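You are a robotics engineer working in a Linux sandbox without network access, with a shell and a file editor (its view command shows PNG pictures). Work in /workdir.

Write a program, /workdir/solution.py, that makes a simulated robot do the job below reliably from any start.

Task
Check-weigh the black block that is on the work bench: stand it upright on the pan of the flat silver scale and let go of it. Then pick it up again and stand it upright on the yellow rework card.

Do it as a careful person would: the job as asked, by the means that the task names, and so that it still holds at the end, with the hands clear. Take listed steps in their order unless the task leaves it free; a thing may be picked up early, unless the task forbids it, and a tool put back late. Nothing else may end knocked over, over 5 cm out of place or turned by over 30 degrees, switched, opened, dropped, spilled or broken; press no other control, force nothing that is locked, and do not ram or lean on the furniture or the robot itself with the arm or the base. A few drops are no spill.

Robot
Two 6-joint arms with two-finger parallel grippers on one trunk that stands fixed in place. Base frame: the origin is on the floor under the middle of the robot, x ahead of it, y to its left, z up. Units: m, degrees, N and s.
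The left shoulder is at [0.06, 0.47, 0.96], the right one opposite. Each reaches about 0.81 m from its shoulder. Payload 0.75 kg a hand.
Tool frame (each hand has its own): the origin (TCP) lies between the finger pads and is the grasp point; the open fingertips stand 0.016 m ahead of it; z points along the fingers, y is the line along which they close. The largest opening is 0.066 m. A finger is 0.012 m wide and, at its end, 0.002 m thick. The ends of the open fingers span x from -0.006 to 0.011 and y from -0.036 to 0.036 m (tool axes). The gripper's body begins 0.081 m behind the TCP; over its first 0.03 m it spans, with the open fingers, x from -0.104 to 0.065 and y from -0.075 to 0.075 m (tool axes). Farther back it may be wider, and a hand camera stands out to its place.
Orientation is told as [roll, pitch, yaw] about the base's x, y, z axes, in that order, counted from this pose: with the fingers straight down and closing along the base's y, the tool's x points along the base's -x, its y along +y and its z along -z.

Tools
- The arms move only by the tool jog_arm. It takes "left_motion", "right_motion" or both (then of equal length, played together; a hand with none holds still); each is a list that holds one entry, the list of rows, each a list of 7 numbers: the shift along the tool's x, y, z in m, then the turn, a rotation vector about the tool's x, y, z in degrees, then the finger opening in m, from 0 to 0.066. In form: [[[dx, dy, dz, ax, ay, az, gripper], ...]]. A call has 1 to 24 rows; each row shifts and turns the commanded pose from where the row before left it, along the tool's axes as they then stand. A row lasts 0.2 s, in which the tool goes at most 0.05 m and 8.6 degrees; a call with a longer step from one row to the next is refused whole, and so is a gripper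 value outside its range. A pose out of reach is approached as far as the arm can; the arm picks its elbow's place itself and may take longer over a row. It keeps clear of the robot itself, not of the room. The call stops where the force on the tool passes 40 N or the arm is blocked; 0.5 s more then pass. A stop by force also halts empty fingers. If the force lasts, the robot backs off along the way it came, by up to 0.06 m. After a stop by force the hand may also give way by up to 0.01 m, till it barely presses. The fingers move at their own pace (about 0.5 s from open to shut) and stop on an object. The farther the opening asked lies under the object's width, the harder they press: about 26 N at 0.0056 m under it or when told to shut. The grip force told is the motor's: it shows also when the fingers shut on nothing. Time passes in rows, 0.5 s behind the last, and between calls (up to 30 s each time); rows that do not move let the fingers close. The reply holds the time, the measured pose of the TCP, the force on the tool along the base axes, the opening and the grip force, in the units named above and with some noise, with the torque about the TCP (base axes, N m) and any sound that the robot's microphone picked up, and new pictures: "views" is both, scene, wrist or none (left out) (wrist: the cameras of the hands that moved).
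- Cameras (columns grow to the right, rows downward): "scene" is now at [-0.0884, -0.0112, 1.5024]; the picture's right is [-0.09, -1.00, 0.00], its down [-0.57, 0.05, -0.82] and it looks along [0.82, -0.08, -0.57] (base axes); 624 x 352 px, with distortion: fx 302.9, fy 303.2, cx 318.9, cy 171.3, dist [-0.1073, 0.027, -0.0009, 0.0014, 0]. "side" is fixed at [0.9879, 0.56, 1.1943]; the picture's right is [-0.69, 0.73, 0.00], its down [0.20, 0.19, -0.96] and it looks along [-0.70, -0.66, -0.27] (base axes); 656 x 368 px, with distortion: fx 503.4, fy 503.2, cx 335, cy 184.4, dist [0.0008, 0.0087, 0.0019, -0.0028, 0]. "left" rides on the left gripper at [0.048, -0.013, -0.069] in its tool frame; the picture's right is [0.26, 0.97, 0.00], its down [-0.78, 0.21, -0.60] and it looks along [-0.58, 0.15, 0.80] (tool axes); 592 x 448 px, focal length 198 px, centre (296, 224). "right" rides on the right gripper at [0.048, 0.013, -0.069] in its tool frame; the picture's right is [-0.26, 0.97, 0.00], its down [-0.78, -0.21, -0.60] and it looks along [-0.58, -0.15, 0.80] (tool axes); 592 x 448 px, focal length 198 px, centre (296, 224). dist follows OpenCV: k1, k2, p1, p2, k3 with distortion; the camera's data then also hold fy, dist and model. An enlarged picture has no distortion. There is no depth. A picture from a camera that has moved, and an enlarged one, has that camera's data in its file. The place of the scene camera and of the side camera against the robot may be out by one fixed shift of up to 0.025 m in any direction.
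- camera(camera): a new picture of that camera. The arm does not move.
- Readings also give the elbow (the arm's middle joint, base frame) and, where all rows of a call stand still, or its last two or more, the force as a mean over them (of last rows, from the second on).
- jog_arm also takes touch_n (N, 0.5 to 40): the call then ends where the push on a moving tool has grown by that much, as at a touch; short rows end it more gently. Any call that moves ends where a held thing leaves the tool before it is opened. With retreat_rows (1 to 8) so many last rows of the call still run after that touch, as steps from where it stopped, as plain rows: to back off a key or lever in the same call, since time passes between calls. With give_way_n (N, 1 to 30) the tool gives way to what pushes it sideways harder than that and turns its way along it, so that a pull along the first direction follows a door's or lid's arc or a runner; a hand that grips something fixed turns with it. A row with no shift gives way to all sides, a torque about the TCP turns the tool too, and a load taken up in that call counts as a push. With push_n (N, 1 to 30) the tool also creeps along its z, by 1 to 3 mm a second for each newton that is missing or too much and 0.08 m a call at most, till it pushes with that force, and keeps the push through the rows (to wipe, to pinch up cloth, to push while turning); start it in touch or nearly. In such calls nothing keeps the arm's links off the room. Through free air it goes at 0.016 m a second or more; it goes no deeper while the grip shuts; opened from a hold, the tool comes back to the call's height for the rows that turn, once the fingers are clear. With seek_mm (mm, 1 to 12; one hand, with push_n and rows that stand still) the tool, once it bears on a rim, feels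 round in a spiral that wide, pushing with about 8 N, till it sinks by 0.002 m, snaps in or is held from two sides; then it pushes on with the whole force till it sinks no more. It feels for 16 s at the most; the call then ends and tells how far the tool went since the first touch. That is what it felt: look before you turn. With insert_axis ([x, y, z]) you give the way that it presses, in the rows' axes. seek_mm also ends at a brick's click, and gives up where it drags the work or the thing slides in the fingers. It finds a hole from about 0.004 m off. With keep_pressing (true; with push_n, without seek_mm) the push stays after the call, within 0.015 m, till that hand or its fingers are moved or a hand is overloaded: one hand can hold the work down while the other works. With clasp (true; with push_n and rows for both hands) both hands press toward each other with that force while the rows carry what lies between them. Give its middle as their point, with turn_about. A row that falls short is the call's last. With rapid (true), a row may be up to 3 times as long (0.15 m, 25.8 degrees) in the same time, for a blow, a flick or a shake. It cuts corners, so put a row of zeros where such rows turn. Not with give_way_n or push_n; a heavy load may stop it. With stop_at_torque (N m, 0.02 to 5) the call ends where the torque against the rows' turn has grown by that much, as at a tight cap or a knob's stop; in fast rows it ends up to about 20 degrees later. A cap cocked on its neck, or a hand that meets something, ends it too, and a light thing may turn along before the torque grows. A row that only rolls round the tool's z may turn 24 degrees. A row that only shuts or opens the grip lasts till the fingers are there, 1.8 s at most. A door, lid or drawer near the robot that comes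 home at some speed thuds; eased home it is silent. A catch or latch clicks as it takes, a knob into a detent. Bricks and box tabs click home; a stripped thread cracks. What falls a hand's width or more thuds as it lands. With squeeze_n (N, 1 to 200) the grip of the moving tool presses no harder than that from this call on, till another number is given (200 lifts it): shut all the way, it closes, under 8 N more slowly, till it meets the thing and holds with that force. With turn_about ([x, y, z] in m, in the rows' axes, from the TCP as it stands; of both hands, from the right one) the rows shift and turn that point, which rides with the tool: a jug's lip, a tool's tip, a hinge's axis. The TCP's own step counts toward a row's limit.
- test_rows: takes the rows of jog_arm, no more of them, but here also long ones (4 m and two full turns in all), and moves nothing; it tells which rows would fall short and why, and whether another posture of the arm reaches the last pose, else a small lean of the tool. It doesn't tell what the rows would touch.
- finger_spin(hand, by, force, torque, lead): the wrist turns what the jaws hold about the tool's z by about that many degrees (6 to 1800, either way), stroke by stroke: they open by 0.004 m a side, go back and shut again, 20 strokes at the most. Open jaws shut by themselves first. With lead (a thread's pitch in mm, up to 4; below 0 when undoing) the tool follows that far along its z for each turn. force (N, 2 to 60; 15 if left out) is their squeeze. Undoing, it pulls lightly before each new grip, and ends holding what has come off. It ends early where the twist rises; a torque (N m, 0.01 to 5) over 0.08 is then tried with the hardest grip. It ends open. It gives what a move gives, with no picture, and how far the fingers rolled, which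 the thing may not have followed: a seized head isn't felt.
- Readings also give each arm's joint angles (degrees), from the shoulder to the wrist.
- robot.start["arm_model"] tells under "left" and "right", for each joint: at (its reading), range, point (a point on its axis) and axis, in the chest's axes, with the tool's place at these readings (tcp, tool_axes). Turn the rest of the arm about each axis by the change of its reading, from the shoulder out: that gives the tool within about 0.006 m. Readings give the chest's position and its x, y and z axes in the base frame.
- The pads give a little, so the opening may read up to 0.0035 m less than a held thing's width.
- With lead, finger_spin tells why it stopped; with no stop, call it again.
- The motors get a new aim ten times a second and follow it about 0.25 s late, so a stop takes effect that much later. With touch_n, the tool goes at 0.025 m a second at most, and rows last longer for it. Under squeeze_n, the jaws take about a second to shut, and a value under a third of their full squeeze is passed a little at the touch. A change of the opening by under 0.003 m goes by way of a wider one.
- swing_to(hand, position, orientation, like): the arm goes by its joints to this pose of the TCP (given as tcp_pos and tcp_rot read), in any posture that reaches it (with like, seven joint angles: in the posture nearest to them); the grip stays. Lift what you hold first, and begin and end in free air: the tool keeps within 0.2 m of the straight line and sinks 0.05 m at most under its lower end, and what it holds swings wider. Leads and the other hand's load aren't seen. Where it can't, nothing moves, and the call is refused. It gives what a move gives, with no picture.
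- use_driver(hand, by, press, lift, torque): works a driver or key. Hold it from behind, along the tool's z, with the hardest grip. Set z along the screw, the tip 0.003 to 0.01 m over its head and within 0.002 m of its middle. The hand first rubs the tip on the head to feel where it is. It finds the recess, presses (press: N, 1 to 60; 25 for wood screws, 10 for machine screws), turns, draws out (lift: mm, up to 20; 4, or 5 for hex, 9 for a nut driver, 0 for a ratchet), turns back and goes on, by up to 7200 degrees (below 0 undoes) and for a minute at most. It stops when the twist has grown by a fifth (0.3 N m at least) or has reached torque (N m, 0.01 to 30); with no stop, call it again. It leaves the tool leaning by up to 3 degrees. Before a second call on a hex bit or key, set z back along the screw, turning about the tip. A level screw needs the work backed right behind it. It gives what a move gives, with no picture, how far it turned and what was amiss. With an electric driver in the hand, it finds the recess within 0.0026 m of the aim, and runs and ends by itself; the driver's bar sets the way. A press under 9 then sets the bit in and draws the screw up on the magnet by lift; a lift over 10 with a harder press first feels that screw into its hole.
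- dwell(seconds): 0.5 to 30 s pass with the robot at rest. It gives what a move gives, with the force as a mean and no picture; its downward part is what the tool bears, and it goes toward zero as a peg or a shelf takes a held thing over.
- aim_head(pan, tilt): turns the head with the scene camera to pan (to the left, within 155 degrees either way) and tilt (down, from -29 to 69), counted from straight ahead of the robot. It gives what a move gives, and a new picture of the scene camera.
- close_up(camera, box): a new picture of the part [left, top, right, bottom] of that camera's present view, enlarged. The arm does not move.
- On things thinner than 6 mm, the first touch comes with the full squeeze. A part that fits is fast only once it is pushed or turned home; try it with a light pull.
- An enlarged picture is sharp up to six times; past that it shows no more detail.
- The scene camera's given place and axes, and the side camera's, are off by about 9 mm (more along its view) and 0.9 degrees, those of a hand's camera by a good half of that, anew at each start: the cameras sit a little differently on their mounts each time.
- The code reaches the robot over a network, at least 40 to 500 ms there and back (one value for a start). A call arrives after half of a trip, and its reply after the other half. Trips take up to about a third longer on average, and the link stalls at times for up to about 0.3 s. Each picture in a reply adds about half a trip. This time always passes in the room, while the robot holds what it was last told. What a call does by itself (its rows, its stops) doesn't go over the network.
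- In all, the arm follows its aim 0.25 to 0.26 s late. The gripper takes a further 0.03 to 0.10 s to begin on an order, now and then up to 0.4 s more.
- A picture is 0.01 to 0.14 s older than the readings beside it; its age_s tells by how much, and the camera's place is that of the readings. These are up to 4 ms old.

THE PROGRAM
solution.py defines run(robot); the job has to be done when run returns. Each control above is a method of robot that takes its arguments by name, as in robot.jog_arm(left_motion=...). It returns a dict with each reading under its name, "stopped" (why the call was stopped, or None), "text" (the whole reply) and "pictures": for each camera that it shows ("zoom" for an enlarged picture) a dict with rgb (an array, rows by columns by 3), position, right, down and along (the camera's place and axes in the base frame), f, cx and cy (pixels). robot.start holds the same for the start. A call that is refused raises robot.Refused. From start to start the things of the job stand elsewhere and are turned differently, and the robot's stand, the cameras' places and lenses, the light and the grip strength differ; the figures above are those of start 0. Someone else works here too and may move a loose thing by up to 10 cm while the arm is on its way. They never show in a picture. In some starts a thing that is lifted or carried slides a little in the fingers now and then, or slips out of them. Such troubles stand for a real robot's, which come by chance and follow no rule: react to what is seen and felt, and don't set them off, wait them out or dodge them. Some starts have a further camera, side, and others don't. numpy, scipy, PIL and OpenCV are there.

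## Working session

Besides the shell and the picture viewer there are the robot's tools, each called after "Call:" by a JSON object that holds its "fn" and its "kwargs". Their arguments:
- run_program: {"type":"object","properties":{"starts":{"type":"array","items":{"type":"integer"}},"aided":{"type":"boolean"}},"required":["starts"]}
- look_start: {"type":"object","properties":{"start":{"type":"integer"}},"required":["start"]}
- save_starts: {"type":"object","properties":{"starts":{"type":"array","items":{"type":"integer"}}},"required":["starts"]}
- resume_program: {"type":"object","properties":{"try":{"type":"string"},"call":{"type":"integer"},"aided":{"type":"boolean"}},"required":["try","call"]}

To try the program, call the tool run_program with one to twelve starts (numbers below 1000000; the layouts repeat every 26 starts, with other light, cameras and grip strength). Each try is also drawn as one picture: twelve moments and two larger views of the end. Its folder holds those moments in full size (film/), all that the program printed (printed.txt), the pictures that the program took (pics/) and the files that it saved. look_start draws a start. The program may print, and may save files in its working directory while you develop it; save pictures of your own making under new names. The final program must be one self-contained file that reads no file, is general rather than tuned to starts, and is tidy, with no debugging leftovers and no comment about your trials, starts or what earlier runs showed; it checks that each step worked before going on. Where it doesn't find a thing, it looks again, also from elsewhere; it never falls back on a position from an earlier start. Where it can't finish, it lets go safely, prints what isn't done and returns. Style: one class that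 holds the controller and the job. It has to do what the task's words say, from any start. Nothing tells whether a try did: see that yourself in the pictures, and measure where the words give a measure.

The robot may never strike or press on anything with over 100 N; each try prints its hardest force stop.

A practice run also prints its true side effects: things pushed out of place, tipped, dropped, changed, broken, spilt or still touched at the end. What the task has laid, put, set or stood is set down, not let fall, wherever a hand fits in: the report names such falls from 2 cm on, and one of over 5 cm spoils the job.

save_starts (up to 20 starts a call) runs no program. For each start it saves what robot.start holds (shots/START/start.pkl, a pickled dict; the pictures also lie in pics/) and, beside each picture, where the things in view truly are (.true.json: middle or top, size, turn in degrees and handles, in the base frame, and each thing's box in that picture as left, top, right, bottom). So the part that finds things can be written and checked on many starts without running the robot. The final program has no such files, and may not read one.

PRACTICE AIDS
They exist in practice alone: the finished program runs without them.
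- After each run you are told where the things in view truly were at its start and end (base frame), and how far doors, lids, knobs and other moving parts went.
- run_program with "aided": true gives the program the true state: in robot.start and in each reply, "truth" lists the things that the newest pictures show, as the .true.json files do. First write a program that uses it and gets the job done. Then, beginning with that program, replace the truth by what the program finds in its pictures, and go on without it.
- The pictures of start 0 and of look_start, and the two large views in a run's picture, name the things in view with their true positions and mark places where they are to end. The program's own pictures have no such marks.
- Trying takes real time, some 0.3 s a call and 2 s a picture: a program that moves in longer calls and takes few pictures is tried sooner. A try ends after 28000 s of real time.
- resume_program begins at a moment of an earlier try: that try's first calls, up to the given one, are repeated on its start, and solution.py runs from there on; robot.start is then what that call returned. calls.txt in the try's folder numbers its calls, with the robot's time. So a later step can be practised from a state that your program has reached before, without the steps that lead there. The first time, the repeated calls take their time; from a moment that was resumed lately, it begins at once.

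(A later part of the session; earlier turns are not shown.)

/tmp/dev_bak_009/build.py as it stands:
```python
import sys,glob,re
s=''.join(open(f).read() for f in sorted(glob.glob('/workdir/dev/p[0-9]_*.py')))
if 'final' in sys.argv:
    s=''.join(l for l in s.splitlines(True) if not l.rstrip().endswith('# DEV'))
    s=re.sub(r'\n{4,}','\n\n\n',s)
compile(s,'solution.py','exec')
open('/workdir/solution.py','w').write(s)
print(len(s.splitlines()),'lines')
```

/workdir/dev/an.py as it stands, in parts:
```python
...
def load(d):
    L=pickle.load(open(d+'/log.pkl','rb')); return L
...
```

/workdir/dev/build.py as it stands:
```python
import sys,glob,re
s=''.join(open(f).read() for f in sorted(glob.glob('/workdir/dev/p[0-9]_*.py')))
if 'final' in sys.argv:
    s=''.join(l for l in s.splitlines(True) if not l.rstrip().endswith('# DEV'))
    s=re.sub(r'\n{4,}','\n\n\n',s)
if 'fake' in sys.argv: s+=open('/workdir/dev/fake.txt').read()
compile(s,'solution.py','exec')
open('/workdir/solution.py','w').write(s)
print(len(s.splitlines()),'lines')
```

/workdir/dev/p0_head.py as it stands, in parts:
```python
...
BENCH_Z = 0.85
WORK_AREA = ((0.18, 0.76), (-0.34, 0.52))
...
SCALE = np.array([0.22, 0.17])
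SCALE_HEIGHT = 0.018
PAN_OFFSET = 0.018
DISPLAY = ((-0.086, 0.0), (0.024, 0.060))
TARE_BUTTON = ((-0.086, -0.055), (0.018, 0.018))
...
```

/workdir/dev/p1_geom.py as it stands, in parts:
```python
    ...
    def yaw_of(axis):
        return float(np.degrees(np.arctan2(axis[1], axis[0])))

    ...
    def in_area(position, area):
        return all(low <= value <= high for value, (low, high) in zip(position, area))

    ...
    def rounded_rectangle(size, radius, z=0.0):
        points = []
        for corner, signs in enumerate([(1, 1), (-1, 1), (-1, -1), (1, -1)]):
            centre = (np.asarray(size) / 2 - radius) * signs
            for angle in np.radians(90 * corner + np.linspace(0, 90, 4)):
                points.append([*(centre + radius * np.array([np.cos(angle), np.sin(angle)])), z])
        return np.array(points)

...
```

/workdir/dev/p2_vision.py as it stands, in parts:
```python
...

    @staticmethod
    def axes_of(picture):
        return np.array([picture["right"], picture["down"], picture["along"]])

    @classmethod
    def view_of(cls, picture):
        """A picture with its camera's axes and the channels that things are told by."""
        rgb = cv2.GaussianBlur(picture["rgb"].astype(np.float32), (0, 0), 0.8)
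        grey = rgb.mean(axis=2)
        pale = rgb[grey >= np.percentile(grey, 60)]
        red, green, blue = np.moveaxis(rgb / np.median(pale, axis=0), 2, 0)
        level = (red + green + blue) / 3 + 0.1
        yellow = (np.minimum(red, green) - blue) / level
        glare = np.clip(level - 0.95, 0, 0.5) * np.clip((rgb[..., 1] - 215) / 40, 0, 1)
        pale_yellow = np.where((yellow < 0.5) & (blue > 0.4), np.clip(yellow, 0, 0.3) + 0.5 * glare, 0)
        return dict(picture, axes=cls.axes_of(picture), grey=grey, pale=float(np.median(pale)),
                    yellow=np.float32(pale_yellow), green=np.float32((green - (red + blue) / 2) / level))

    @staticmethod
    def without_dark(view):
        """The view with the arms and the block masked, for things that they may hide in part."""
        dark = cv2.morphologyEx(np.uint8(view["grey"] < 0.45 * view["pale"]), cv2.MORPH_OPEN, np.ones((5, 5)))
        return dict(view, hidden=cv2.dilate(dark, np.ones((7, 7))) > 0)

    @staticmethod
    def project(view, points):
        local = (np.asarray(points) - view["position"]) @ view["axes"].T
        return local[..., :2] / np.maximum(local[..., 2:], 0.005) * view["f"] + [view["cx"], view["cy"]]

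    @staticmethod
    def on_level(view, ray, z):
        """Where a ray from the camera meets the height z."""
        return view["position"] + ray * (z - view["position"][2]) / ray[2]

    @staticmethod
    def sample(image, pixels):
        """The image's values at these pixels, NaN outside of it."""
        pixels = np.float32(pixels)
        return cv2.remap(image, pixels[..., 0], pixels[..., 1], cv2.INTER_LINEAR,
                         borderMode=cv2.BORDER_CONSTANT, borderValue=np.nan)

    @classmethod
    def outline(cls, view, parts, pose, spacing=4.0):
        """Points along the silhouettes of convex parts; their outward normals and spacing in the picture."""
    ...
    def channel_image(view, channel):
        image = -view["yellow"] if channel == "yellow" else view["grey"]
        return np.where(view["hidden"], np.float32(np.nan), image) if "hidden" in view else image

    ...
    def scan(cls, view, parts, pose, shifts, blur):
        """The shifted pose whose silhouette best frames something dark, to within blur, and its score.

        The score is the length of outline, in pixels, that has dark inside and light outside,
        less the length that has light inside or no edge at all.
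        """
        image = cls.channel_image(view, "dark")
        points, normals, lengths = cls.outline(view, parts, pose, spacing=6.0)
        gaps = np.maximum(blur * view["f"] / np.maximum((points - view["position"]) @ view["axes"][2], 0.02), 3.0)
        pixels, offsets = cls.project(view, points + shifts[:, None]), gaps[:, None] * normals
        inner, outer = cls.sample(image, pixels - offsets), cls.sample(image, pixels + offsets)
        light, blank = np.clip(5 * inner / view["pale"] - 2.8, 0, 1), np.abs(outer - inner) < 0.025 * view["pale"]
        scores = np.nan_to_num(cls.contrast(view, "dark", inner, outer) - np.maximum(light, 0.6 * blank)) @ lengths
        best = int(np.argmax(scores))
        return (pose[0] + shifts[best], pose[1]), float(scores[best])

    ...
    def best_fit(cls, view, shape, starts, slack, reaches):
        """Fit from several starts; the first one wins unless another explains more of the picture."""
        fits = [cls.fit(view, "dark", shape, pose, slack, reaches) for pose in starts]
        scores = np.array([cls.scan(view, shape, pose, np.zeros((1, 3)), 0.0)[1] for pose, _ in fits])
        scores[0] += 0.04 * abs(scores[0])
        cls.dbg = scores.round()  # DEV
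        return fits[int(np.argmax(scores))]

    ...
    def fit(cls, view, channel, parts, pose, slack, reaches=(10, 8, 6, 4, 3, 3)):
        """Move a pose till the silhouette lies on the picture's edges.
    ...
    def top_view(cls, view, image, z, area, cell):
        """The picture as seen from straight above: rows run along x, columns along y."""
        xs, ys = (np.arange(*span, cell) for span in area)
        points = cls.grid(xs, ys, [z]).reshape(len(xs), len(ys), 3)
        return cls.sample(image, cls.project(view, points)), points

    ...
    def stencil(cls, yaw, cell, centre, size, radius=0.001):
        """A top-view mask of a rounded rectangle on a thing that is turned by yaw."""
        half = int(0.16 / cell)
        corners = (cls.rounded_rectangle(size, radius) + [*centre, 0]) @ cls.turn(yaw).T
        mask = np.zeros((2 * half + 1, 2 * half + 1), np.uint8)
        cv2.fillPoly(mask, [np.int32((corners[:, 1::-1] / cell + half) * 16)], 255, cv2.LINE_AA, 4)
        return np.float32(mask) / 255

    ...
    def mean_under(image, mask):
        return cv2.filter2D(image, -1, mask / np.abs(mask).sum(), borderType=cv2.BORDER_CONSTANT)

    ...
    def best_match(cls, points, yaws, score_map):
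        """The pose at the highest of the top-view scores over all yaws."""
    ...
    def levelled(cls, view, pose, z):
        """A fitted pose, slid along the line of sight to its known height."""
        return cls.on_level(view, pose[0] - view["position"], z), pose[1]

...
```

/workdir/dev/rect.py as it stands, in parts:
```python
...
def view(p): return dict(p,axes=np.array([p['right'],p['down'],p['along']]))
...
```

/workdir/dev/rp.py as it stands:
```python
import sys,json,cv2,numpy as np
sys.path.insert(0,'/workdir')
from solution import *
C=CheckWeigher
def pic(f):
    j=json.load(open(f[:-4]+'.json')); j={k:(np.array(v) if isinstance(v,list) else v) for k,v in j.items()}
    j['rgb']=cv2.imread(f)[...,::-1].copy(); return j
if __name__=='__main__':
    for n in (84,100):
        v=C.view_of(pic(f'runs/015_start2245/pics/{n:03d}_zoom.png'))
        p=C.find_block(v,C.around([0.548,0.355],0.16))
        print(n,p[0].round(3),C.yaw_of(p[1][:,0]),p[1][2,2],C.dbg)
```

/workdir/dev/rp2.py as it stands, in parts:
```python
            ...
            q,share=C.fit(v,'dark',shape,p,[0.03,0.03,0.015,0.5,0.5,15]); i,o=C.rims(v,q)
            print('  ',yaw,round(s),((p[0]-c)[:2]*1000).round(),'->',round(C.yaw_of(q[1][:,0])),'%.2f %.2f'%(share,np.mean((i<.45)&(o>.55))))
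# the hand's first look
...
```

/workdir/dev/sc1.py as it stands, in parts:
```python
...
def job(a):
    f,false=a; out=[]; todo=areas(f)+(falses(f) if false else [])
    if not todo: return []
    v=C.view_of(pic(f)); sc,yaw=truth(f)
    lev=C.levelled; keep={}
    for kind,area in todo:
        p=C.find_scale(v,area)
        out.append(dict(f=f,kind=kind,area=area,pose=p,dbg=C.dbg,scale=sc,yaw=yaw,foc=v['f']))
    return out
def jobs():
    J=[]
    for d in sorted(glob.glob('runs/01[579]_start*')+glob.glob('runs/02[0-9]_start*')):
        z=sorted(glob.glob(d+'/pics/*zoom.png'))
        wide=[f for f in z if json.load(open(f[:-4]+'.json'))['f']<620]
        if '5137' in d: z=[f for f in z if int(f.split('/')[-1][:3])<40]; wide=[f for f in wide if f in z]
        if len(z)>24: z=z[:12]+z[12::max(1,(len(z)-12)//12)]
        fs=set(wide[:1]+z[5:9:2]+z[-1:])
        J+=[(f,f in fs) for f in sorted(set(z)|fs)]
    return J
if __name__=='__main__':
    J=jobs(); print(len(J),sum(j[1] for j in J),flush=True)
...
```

```bash
cd /workdir && mkdir -p dev/src_v4 && cp dev/p[0-9]_*.py dev/src_v4/ && python3 - <<'E'
import re
f='dev/p2_vision.py'; s=open(f).read()
s=s.replace('''        pale_yellow = np.where((yellow < 0.5) & (blue > 0.4), np.clip(yellow, 0, 0.3) + 0.5 * glare, 0)
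        return dict(picture, axes=cls.axes_of(picture), grey=grey, pale=float(np.median(pale)),
''','''        pale_yellow = np.where((yellow < 0.5) & (blue > 0.4), np.clip(yellow, 0, 0.3) + 0.5 * glare, 0)
        vivid = np.clip(5 * np.ptp([red, green, blue], axis=0) / level - 2, 0, 1)
        return dict(picture, axes=cls.axes_of(picture), grey=grey, pale=float(np.median(pale)), vivid=np.float32(vivid),
''')
a=s.index('    @classmethod\n    def find_scale'); b=s.index('    @classmethod\n    def rims')
s=s[:a]+'''    @classmethod
    def find_scale(cls, view, area):
        """The scale is told by its rim, its plain pan, its green display and its dark button together."""
        cell, z = 0.0025, BENCH_Z + SCALE_HEIGHT
        grey, points = cls.top_view(view, view["grey"] / view["pale"], z, area, cell)
        green, vivid = (np.nan_to_num(cls.top_view(view, view[name], z, area, cell)[0]) for name in ("green", "vivid"))
        lit = np.float32(np.nan_to_num(grey) > 0.35)
        grey = np.nan_to_num(grey, nan=1.0)
        dark = 1 - np.minimum(grey, 1.3)
        green = np.clip(green / 0.05, -1, 1) * lit * (1 - vivid)
        across = [cv2.Sobel(grey, -1, dy, dx) / 8 for dx, dy in ((1, 0), (0, 1))]
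        clear = cv2.erode(lit, np.ones((5, 5)))
        clutter = np.maximum(vivid, np.clip(np.hypot(*across) / 0.03 - 1, 0, 1) * clear)

        def score_map(yaw):
            cos, sin = np.cos(np.radians(yaw)), np.sin(np.radians(yaw))
            lengthwise = np.abs(across[0] * cos + across[1] * sin)
            crosswise = np.abs(across[1] * cos - across[0] * sin)
            ridge = cv2.GaussianBlur(np.tanh((lengthwise - crosswise) / 0.02) * clear, (0, 0), 1.2)
            ends, sides = (cls.stencil(yaw, cell, (0, 0), SCALE + outer) - cls.stencil(yaw, cell, (0, 0), SCALE + inner)
                           for outer, inner in (([0.005, -0.035], [-0.005, -0.035]),
                                                ([-0.035, 0.005], [-0.035, -0.005])))
            score = cls.mean_under(ridge, ends - sides) + 0.03 * cos
            score -= cls.mean_under(clutter, cls.stencil(yaw, cell, (PAN_OFFSET, 0), PAN))
            for image, (centre, size), weight in ((green, DISPLAY, 0.25), (dark, TARE_BUTTON, 0.3)):
                mark = cls.stencil(yaw, cell, centre, size, 0.006)
                border = cls.stencil(yaw, cell, centre, np.add(size, 0.016), 0.006) - mark
                score += weight * (cls.mean_under(image, mark) - cls.mean_under(image, border))
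            return score

        score, pose = cls.best_match(points, range(0, 360, 5), score_map)
        rough = pose  # DEV
        pose, share = cls.fit(cls.without_dark(view), "edge", [cls.rounded_rectangle(SCALE, 0.018)], pose,
                              [0.03, 0.03, 0.02, 0.5, 0.5, 10], reaches=(6, 5, 4, 3, 3))
        cls.dbg = (score, share, pose[0][2] - z)  # DEV
        cls.dbg2 = (rough, cls.levelled(view, pose, z))  # DEV
        return cls.levelled(view, pose, z) if score > 0.3 and share > 0.3 else None

'''+s[b:]
open(f,'w').write(s)
f='dev/p0_head.py'; s=open(f).read()
s=s.replace('PAN_OFFSET = 0.018\n','PAN = (0.146, 0.14)\nPAN_OFFSET = 0.018\n'); open(f,'w').write(s)
f='dev/sc1.py'; s=open(f).read()
s=s.replace("pose=p,dbg=C.dbg,","pose=p,dbg=C.dbg,poses=C.dbg2,")
s=s.replace("if len(z)>24: z=z[:12]+z[12::max(1,(len(z)-12)//12)]","if len(z)>16: z=z[:10]+z[10::max(1,(len(z)-10)//6)]")
s=s.replace("fs=set(wide[:1]+z[5:9:2]+z[-1:])","fs=set(wide[:1]+z[-1:])")
s=s.replace("        J+=[(f,f in fs)","        if '5191' in d: fs|=set(z[:8])\n        if '4056' in d and '024' not in d: z=z[::3]\n        J+=[(f,f in fs)")
open(f,'w').write(s)
E
python3 dev/build.py; OMP_NUM_THREADS=1 timeout 570 python3 - <<'E'
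import sys,time; sys.path.insert(0,'/workdir/dev')
from sc1 import *
J=jobs(); print(len(J),sum(j[1] for j in J))
t=time.time(); r=job(('runs/025_start5191/pics/011_zoom.png',True)); print(len(r),time.time()-t)
for x in r: print(x['kind'],x['poses'][1][0].round(3),np.round(x['dbg'],3))
E
(OMP_NUM_THREADS=1 nohup python3 dev/sc1.py dev/sc1.pkl > /tmp/sc1.log 2>&1 &)
```

```text
1041 lines
905 118
16 19.402652263641357
true [0.482 0.369 0.868] [ 0.521  0.902 -0.017]
wide [0.482 0.369 0.868] [ 0.515  0.885 -0.017]
false [ 0.16  -0.267  0.868] [0.312 0.    0.   ]
false [ 0.327 -0.068  0.868] [0.338 0.347 0.001]
false [0.325 0.166 0.868] [0.342 0.458 0.007]
false [ 0.442 -0.225  0.868] [0.196 0.227 0.001]
false [ 0.358 -0.053  0.868] [ 0.168  0.124 -0.   ]
false [0.398 0.134 0.868] [ 0.227  0.128 -0.003]
false [ 0.676 -0.356  0.868] [ 0.219  0.519 -0.005]
false [ 0.646 -0.042  0.868] [ 0.254  0.236 -0.001]
false [0.632 0.239 0.868] [0.197 0.233 0.001]
false [ 0.647 -0.388  0.868] [ 0.206  0.384 -0.003]
false [ 0.714 -0.044  0.868] [0.247 0.176 0.002]
false [0.727 0.078 0.868] [ 0.157  0.044 -0.002]
false [0.651 0.242 0.868] [ 0.15   0.274 -0.004]
false [0.806 0.365 0.868] [0.315 0.327 0.004]
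```

```bash
cd /workdir && sleep 20 && cat /tmp/sc1.log; python3 - <<'E'
f='dev/p2_vision.py'; s=open(f).read()
s=s.replace('''        light, blank = np.clip(5 * inner / view["pale"] - 2.8, 0, 1), np.abs(outer - inner) < 0.025 * view["pale"]
''','''        light, blank = cls.lightness(view, inner), np.abs(outer - inner) < 0.025 * view["pale"]
''')
s=s.replace('''    @classmethod
    def scan(cls''','''    @staticmethod
    def lightness(view, grey):
        """From 0 for what could be the block to 1 for what is too light for it."""
        return np.clip(5 * grey / view["pale"] - 2.8, 0, 1)

    @classmethod
    def scan(cls''')
s=s.replace('''    @classmethod
    def best_fit(cls''','''    @classmethod
    def merit(cls, view, shape, pose):
        """How well a silhouette frames something dark, less the light that shows through it."""
        hull = cv2.convexHull(np.int32(cls.project(view, pose[0] + np.vstack(shape) @ pose[1].T)))
        covered = cv2.fillConvexPoly(np.zeros(view["grey"].shape, np.uint8), hull, 1) > 0
        light = np.nansum(cls.lightness(view, cls.channel_image(view, "dark")[covered]))
        return cls.scan(view, shape, pose, np.zeros((1, 3)), 0.0)[1] - 0.035 * light

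    @classmethod
    def best_fit(cls''')
s=s.replace("np.array([cls.scan(view, shape, pose, np.zeros((1, 3)), 0.0)[1] for pose, _ in fits])","np.array([cls.merit(view, shape, pose) for pose, _ in fits])")
open(f,'w').write(s)
E
python3 dev/build.py; OMP_NUM_THREADS=1 python3 dev/rp6.py
```

```text
905 118
1054 lines
[ 0.04542592 -0.010512   -0.0714758 ]
held [0.0012 0.     0.0424]
40 [0.0047 0.0013 0.0655] [0.0047 0.     0.0655] False pale 124.57195281982422
43 [ 0.003  -0.0007  0.0809] [0.003  0.     0.0809] True pale 122.65015411376953
44 [ 0.003  -0.0007  0.0809] [0.003  0.     0.0809] True pale 115.28125762939453
held [0.0013 0.     0.0415]
89 [ 0.0024 -0.0011  0.0808] [0.0024 0.     0.0808] True pale 121.77072143554688
91 [ 0.0021 -0.0015  0.0814] [0.0024 0.     0.0808] True pale 143.8751983642578
94 [ 0.0018 -0.0017  0.081 ] [0.0024 0.     0.0808] True pale 150.9785919189453
95 [ 0.0018 -0.0017  0.0783] [0.0024 0.     0.0808] True pale 165.20797729492188
```

View /tmp/s4.png

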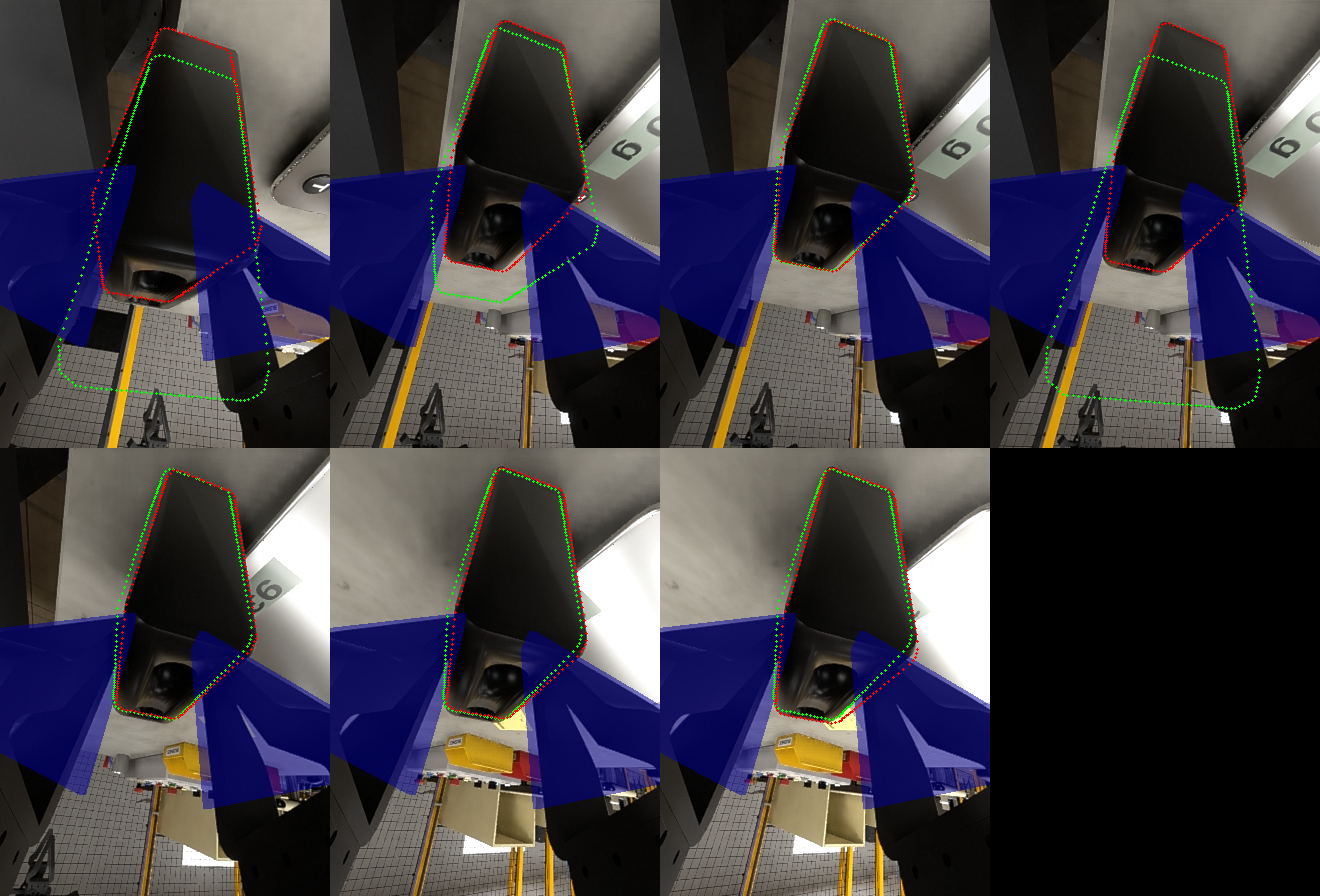

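```bash
cd /workdir && for i in $(seq 57); do [ -f dev/sc1.pkl ] && break; sleep 10; done; cat /tmp/sc1.log
```

```text
905 118
```

```bash
cd /workdir && for i in $(seq 57); do [ -f dev/sc1.pkl ] && break; sleep 10; done; cat /tmp/sc1.log
```

```text
905 118
```

```bash
cd /workdir && for i in $(seq 57); do [ -f dev/sc1.pkl ] && break; sleep 10; done; cat /tmp/sc1.log; cat > dev/sc2.py <<'E'
import sys,pickle,numpy as np
res=pickle.load(open(sys.argv[1],'rb'))
for r in res:
    p=r['poses'][1]; r['err']=np.linalg.norm(p[0][:2]-r['scale'][:2]); r['dyaw']=(np.degrees(np.arctan2(p[1][1,0],p[1][0,0]))-r['yaw']+180)%360-180
    r['good']=r['err']<.045 and abs(r['dyaw'])<8
for k in ('true','wide','false'):
    R=[r for r in res if r['kind']==k]; G=[r for r in R if r['good']]; B=[r for r in R if not r['good']]
    print(k,len(R),'good',len(G),'accepted',sum(r['pose'] is not None for r in G),'| bad',len(B),'accepted',sum(r['pose'] is not None for r in B))
    if G: print('  good score/share',np.percentile([r['dbg'][:2] for r in G],[0,1,5,50],axis=0).round(2).T.tolist())
    if B: print('  bad score/share',np.percentile([r['dbg'][:2] for r in B],[50,95,99,100],axis=0).round(2).T.tolist())
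    if k!='false':
        for r in R:
            if not r['good'] or r['pose'] is None: print('   ',r['f'][5:],round(r['foc']),r['good'],round(r['err'],3),round(r['dyaw']),np.round(r['dbg'],2))
E
python3 dev/sc2.py dev/sc1.pkl
```

```text
905 118
1763
true 538 good 525 accepted 516 | bad 13 accepted 5
  good score/share [[0.21, 0.38, 0.47, 0.83], [0.17, 0.27, 0.59, 0.9]]
  bad score/share [[0.3, 0.45, 0.46, 0.46], [0.43, 0.91, 0.92, 0.92]]
    015_start2029/pics/032_zoom.png 1180 False 0.108 16 [ 0.22  0.15 -0.  ]
    015_start2056/pics/031_zoom.png 1210 False 0.131 89 [0.16 0.   0.  ]
    015_start2191/pics/034_zoom.png 1270 False 0.07 1 [ 0.46  0.47 -0.  ]
    015_start2245/pics/032_zoom.png 1249 True 0.014 0 [ 0.25  0.83 -0.01]
    017_start3002/pics/030_zoom.png 1041 False 0.06 -78 [ 0.25  0.3  -0.  ]
    017_start3056/pics/031_zoom.png 1057 True 0.017 0 [ 0.29  0.81 -0.03]
    017_start3218/pics/033_zoom.png 1049 False 0.018 180 [0.29 0.68 0.01]
    017_start3299/pics/034_zoom.png 1081 True 0.011 4 [ 0.66  0.23 -0.  ]
    017_start3299/pics/067_zoom.png 1081 True 0.011 4 [ 0.66  0.24 -0.01]
    017_start3299/pics/221_zoom.png 1081 False 0.064 0 [0.3  0.01 0.01]
    019_start4083/pics/031_zoom.png 1057 True 0.02 0 [ 0.21  0.57 -0.  ]
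    019_start4110/pics/032_zoom.png 1061 False 0.124 87 [0.23 0.41 0.01]
    019_start4245/pics/031_zoom.png 1111 False 0.074 4 [ 0.45  0.25 -0.01]
    019_start4299/pics/031_zoom.png 1089 False 0.062 91 [0.28 0.43 0.02]
    019_start4299/pics/058_zoom.png 1089 True 0.007 -1 [ 0.48  0.25 -0.01]
    019_start4299/pics/097_zoom.png 1089 True 0.007 -1 [ 0.48  0.17 -0.  ]
    024_start4056/pics/061_zoom.png 963 True 0.037 4 [0.51 0.18 0.  ]
    024_start4056/pics/108_zoom.png 994 True 0.038 6 [0.5  0.21 0.01]
    025_start5272/pics/007_zoom.png 1683 False 0.046 0 [0.42 0.91 0.  ]
    025_start5272/pics/008_zoom.png 1683 False 0.045 0 [0.42 0.92 0.  ]
    025_start5272/pics/009_zoom.png 1683 False 0.046 0 [0.41 0.91 0.  ]
    025_start5272/pics/010_zoom.png 1683 False 0.046 0 [0.41 0.91 0.  ]
wide 212 good 207 accepted 207 | bad 5 accepted 5
  good score/share [[0.52, 0.52, 0.61, 0.89], [0.67, 0.68, 0.71, 0.89]]
  bad score/share [[0.52, 0.53, 0.54, 0.54], [0.69, 0.85, 0.87, 0.88]]
    019_start4056/pics/017_zoom.png 572 False 0.205 0 [ 0.54  0.72 -0.  ]
    019_start4056/pics/037_zoom.png 593 False 0.201 0 [0.52 0.67 0.  ]
    019_start4056/pics/041_zoom.png 515 False 0.201 0 [ 0.52  0.69 -0.  ]
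    021_start4056/pics/089_zoom.png 549 False 0.201 0 [0.53 0.68 0.  ]
    021_start4056/pics/254_zoom.png 592 False 0.606 91 [0.3  0.88 0.01]
false 1013 good 0 accepted 0 | bad 1013 accepted 209
  bad score/share [[0.26, 0.35, 0.42, 0.48], [0.24, 0.94, 1.0, 1.0]]
```

```bash
cd /workdir && cat > dev/sc3.py <<'E'
import sys; sys.path.insert(0,'/workdir/dev')
from sc1 import *
def load(p):
    res=pickle.load(open(p,'rb'))
    for r in res:
        p=r['poses'][1]; r['err']=np.linalg.norm(p[0][:2]-r['scale'][:2]); r['dyaw']=(C.yaw_of(p[1][:,0])-r['yaw']+180)%360-180
        r['good']=r['err']<.05 and abs(r['dyaw'])<8
    return res
def draw(r,txt=''):
    P=pic(r['f']); P['axes']=C.axes_of(P); im=P['rgb'][...,::-1].copy(); p=r['poses'][1]
    for c,s in (((0,0),SCALE),DISPLAY,TARE_BUTTON):
        cv2.polylines(im,[np.int32(C.project(P,p[0]+(C.rounded_rectangle(s,.004)+[*c,0])@p[1].T))],True,(0,0,255),1)
    im=cv2.resize(im,(416,234),interpolation=cv2.INTER_AREA)
    cv2.putText(im,r['f'][5:].replace('/pics','')[:17]+' %.2f %.2f '%r['dbg'][:2]+txt,(3,228),0,.42,(0,255,0),1); return im
def sheet(ims,out,cols=4):
    while len(ims)%cols: ims.append(0*ims[0])
    cv2.imwrite(out,np.vstack([np.hstack(ims[i:i+cols]) for i in range(0,len(ims),cols)]))
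if __name__=='__main__':
    res=load(sys.argv[1]); B=[r for r in res if not r['good'] and r['pose'] is not None and C.in_area(r['pose'][0],WORK_AREA)]
    print(len(B)); B.sort(key=lambda r:-r['dbg'][0]); sheet([draw(r) for r in B[:20]],'/tmp/s.png')
E
python3 dev/sc3.py dev/sc1.pkl
```

```text
177
```

View /tmp/s.png

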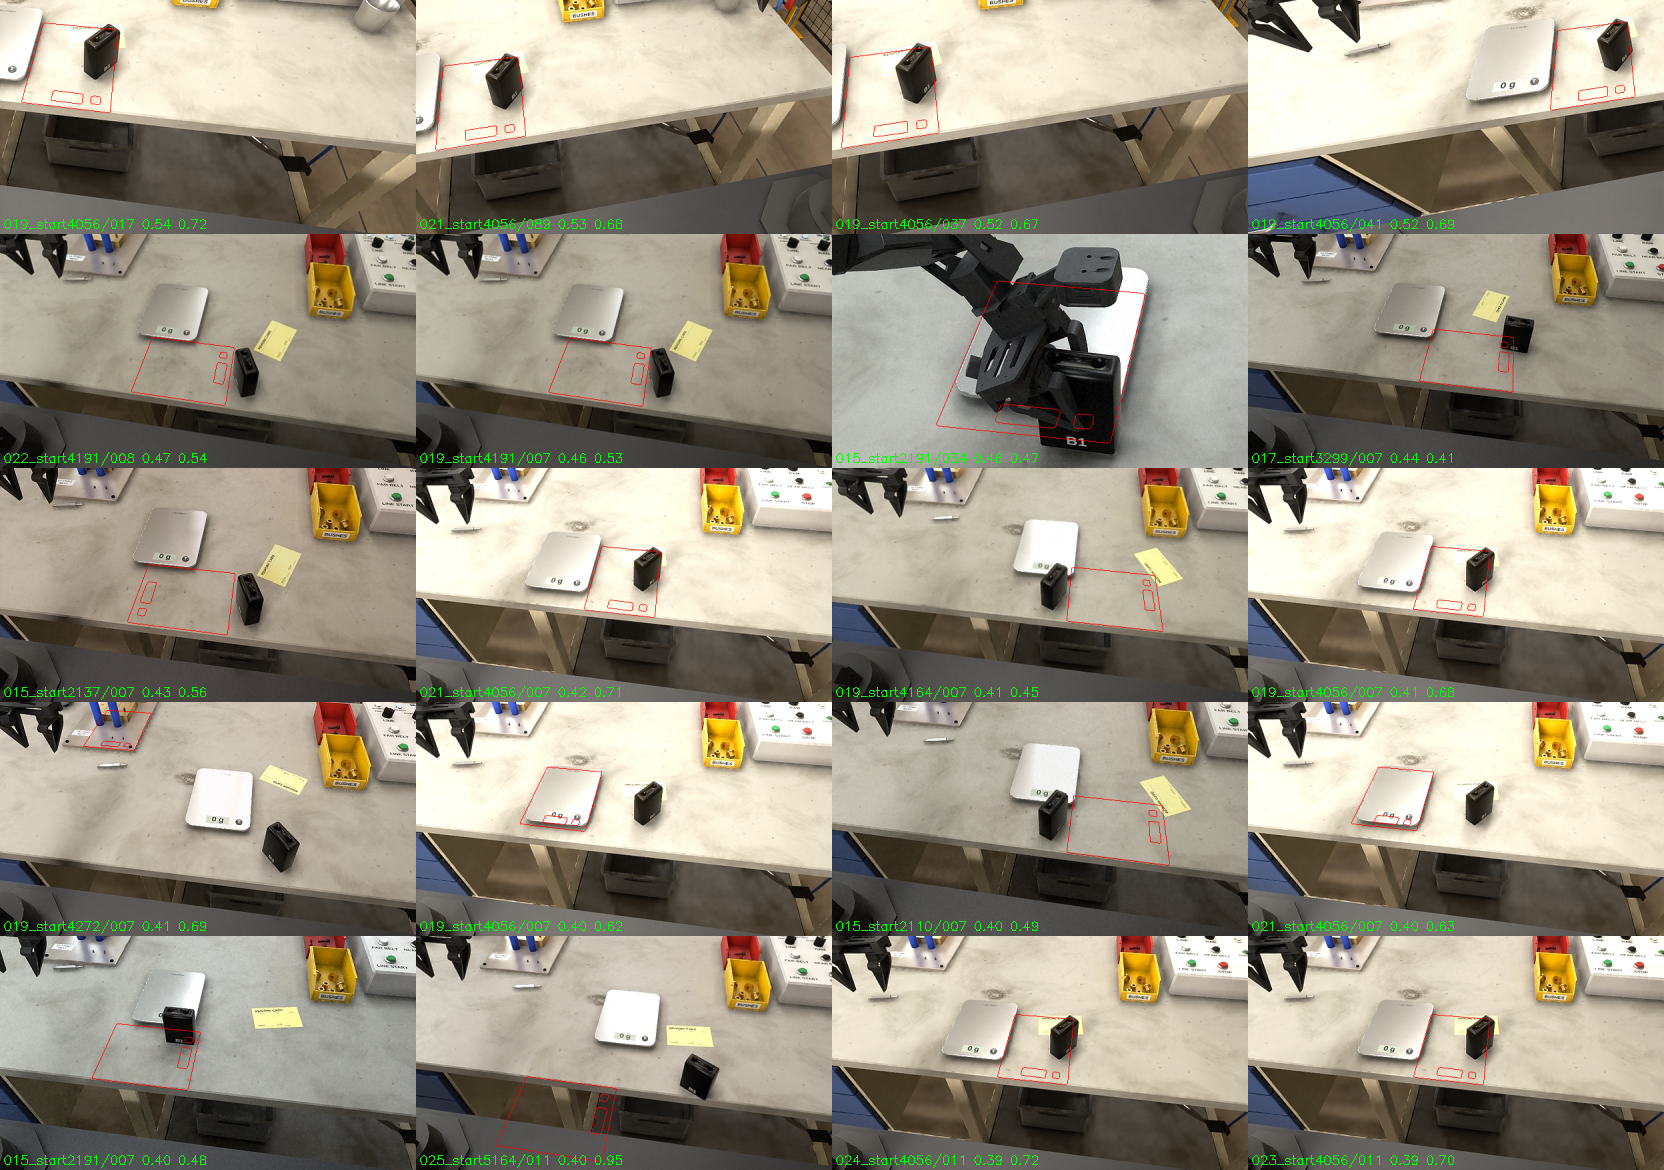

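```bash
cd /workdir && cat > dev/sc4.py <<'E'
import sys; sys.path.insert(0,'/workdir/dev')
from sc3 import *
def terms(r):
    cls=C; view=C.view_of(pic(r['f'])); pose=r['poses'][0]; yaw=C.yaw_of(pose[1][:,0])
    area=tuple((x-.2,x+.2001) for x in pose[0][:2])
    cell, z = 0.0025, BENCH_Z + SCALE_HEIGHT
    grey, points = cls.top_view(view, view["grey"] / view["pale"], z, area, cell)
    green, vivid = (np.nan_to_num(cls.top_view(view, view[name], z, area, cell)[0]) for name in ("green", "vivid"))
    lit = np.float32(np.nan_to_num(grey) > 0.35)
    grey = np.nan_to_num(grey, nan=1.0)
    dark = 1 - np.minimum(grey, 1.3)
    green = np.clip(green / 0.05, -1, 1) * lit * (1 - vivid)
    across = [cv2.Sobel(grey, -1, dy, dx) / 8 for dx, dy in ((1, 0), (0, 1))]
    clear = cv2.erode(lit, np.ones((5, 5)))
    rough=np.clip(np.hypot(*across) / 0.03 - 1, 0, 1) * clear
    cos, sin = np.cos(np.radians(yaw)), np.sin(np.radians(yaw))
    lengthwise = np.abs(across[0] * cos + across[1] * sin)
    crosswise = np.abs(across[1] * cos - across[0] * sin)
    ridge = cv2.GaussianBlur(np.tanh((lengthwise - crosswise) / 0.02) * clear, (0, 0), 1.2)
    ends, sides = (cls.stencil(yaw, cell, (0, 0), SCALE + outer) - cls.stencil(yaw, cell, (0, 0), SCALE + inner)
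                           for outer, inner in (([0.005, -0.035], [-0.005, -0.035]),([-0.035, 0.005], [-0.035, -0.005])))
    m=lambda im,k: float((im[16:145,16:145]*k).sum()/np.abs(k).sum())
    pan=cls.stencil(yaw, cell, (PAN_OFFSET, 0), PAN)
    closed=cv2.morphologyEx(grey,cv2.MORPH_CLOSE,np.ones((11,11))); ink=1-grey/np.maximum(closed,.01); big=np.float32(closed<.45)
    ink*=1-big
    o=dict(rim=m(ridge,ends-sides),cos=cos,vivid=m(vivid,pan),rough=m(rough,pan),darkpan=m(1-lit,pan))
    for n,image,(centre,size) in (('d',green,DISPLAY),('b',dark,TARE_BUTTON)):
        mark = cls.stencil(yaw, cell, centre, size, 0.006)
        border = cls.stencil(yaw, cell, centre, np.add(size, 0.016), 0.006) - mark
        o[n]=m(image,mark)-m(image,border); o[n+'ink']=m(ink,mark); o[n+'inkb']=m(ink,border); o[n+'hid']=m(big,mark)
    r['t']=o; return r
if __name__=='__main__':
    with Pool(2) as p: res=p.map(terms,load(sys.argv[1]),chunksize=16)
    pickle.dump(res,open('dev/sc4.pkl','wb'))
    G=[r for r in res if r['good']]; B=[r for r in res if not r['good'] and r['dbg'][0]>.28]
    np.set_printoptions(suppress=True,linewidth=200)
    for name,S in (('good, free',[r for r in G if r['t']['darkpan']<.05]),('good, covered',[r for r in G if r['t']['darkpan']>=.05]),('bad',B)):
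        print(name,len(S))
        for k in S[0]['t']: print('   ',k.ljust(8),np.percentile([r['t'][k] for r in S],[0,1,5,25,50,75,95,99,100]).round(3))
E
OMP_NUM_THREADS=1 python3 dev/sc4.py dev/sc1.pkl
```

```text
good, free 545
    rim      [0.26  0.283 0.358 0.492 0.561 0.643 0.731 0.782 0.794]
    cos      [0.996 0.996 1.    1.    1.    1.    1.    1.    1.   ]
    vivid    [0. 0. 0. 0. 0. 0. 0. 0. 0.]
    rough    [0.    0.    0.    0.002 0.008 0.016 0.023 0.039 0.056]
    darkpan  [0.    0.    0.    0.    0.    0.    0.    0.039 0.05 ]
    d        [-0.154 -0.016  0.109  0.715  0.839  0.926  1.066  1.163  1.196]
    dink     [0.    0.004 0.081 0.091 0.106 0.147 0.263 0.294 0.311]
    dinkb    [0.    0.001 0.003 0.006 0.011 0.023 0.044 0.088 0.131]
    dhid     [0.    0.    0.    0.    0.    0.    0.104 0.574 1.   ]
    b        [0.    0.    0.088 0.252 0.338 0.393 0.473 0.491 0.521]
    bink     [0.    0.    0.002 0.276 0.304 0.35  0.402 0.433 0.461]
    binkb    [0.    0.    0.006 0.014 0.02  0.036 0.098 0.137 0.149]
    bhid     [0.    0.    0.    0.    0.    0.    0.584 1.    1.   ]
good, covered 191
    rim      [0.123 0.18  0.226 0.308 0.435 0.535 0.604 0.638 0.693]
    cos      [0.985 0.996 0.998 1.    1.    1.    1.    1.    1.   ]
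    vivid    [0. 0. 0. 0. 0. 0. 0. 0. 0.]
    rough    [0.    0.    0.007 0.039 0.054 0.075 0.106 0.124 0.129]
    darkpan  [0.051 0.129 0.198 0.32  0.362 0.429 0.528 0.593 0.601]
    d        [-0.025 -0.005  0.098  0.823  0.877  0.943  1.033  1.103  1.241]
    dink     [0.    0.    0.075 0.121 0.15  0.17  0.213 0.246 0.296]
    dinkb    [0.    0.    0.003 0.021 0.062 0.129 0.184 0.277 0.328]
    dhid     [0.    0.    0.    0.    0.    0.005 0.067 1.    1.   ]
    b        [-0.005 -0.     0.038  0.19   0.301  0.374  0.445  0.475  0.476]
    bink     [0.    0.    0.06  0.322 0.357 0.394 0.456 0.527 0.681]
    binkb    [0.    0.    0.007 0.019 0.039 0.121 0.286 0.341 0.35 ]
    bhid     [0.    0.    0.    0.    0.    0.    0.094 0.943 1.   ]
bad 380
    rim      [0.049 0.1   0.162 0.237 0.266 0.31  0.454 0.523 0.563]
    cos      [-1. -1. -1.  0.  0.  1.  1.  1.  1.]
    vivid    [0.    0.    0.    0.    0.    0.    0.073 0.122 0.154]
    rough    [0.    0.    0.    0.    0.003 0.022 0.12  0.177 0.261]
    darkpan  [0.    0.    0.    0.    0.049 0.612 0.939 0.98  0.991]
    d        [-0.095 -0.058 -0.021  0.     0.019  0.099  0.374  0.505  0.608]
    dink     [0.    0.    0.    0.    0.009 0.024 0.166 0.262 0.29 ]
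    dinkb    [0.    0.    0.    0.001 0.01  0.026 0.086 0.116 0.16 ]
    dhid     [0.   0.   0.   0.   0.   0.95 1.   1.   1.  ]
    b        [-0.078 -0.045 -0.013 -0.     0.028  0.133  0.286  0.35   0.437]
    bink     [0.    0.    0.    0.    0.007 0.057 0.332 0.42  0.645]
    binkb    [0.    0.    0.    0.003 0.01  0.034 0.172 0.199 0.224]
    bhid     [0.    0.    0.    0.    0.    0.985 1.    1.    1.   ]
```

```bash
cd /workdir && cat > dev/sc5.py <<'E'
import sys; sys.path.insert(0,'/workdir/dev')
from sc3 import *
res=pickle.load(open('dev/sc4.pkl','rb'))
def S(t):
    bd=np.clip(1-t['dink']/.07-1.5*t['dhid'],0,1); bb=np.clip(1-t['bink']/.2-1.5*t['bhid'],0,1)
    return t['rim']+.03*t['cos']+.25*t['d']+.3*t['b']-3*t['vivid']-t['rough']-.2*(bd+bb)-max(t['darkpan']-.5,0)
G=sorted([r for r in res if r['good']],key=lambda r:S(r['t'])); B=sorted([r for r in res if not r['good']],key=lambda r:-S(r['t']))
print(np.round([S(r['t']) for r in G[:30]],2)); print(np.round([S(r['t']) for r in B[:30]],2))
sheet([draw(r,'G %.2f'%S(r['t'])) for r in G[:12]]+[draw(r,'B %.2f'%S(r['t'])) for r in B[:8]],'/tmp/s.png')
E
python3 dev/sc5.py
```

```text
[-0.02 -0.02 -0.02 -0.02  0.01  0.01  0.02  0.02  0.02  0.02  0.02  0.03
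  0.21  0.25  0.29  0.29  0.32  0.32  0.33  0.33  0.34  0.34  0.34  0.36
  0.36  0.45  0.45  0.45  0.46  0.46]
[0.6  0.59 0.55 0.41 0.41 0.41 0.38 0.37 0.35 0.35 0.34 0.33 0.33 0.33
 0.33 0.32 0.32 0.32 0.32 0.32 0.32 0.32 0.32 0.31 0.31 0.31 0.31 0.31
 0.31 0.31]
```

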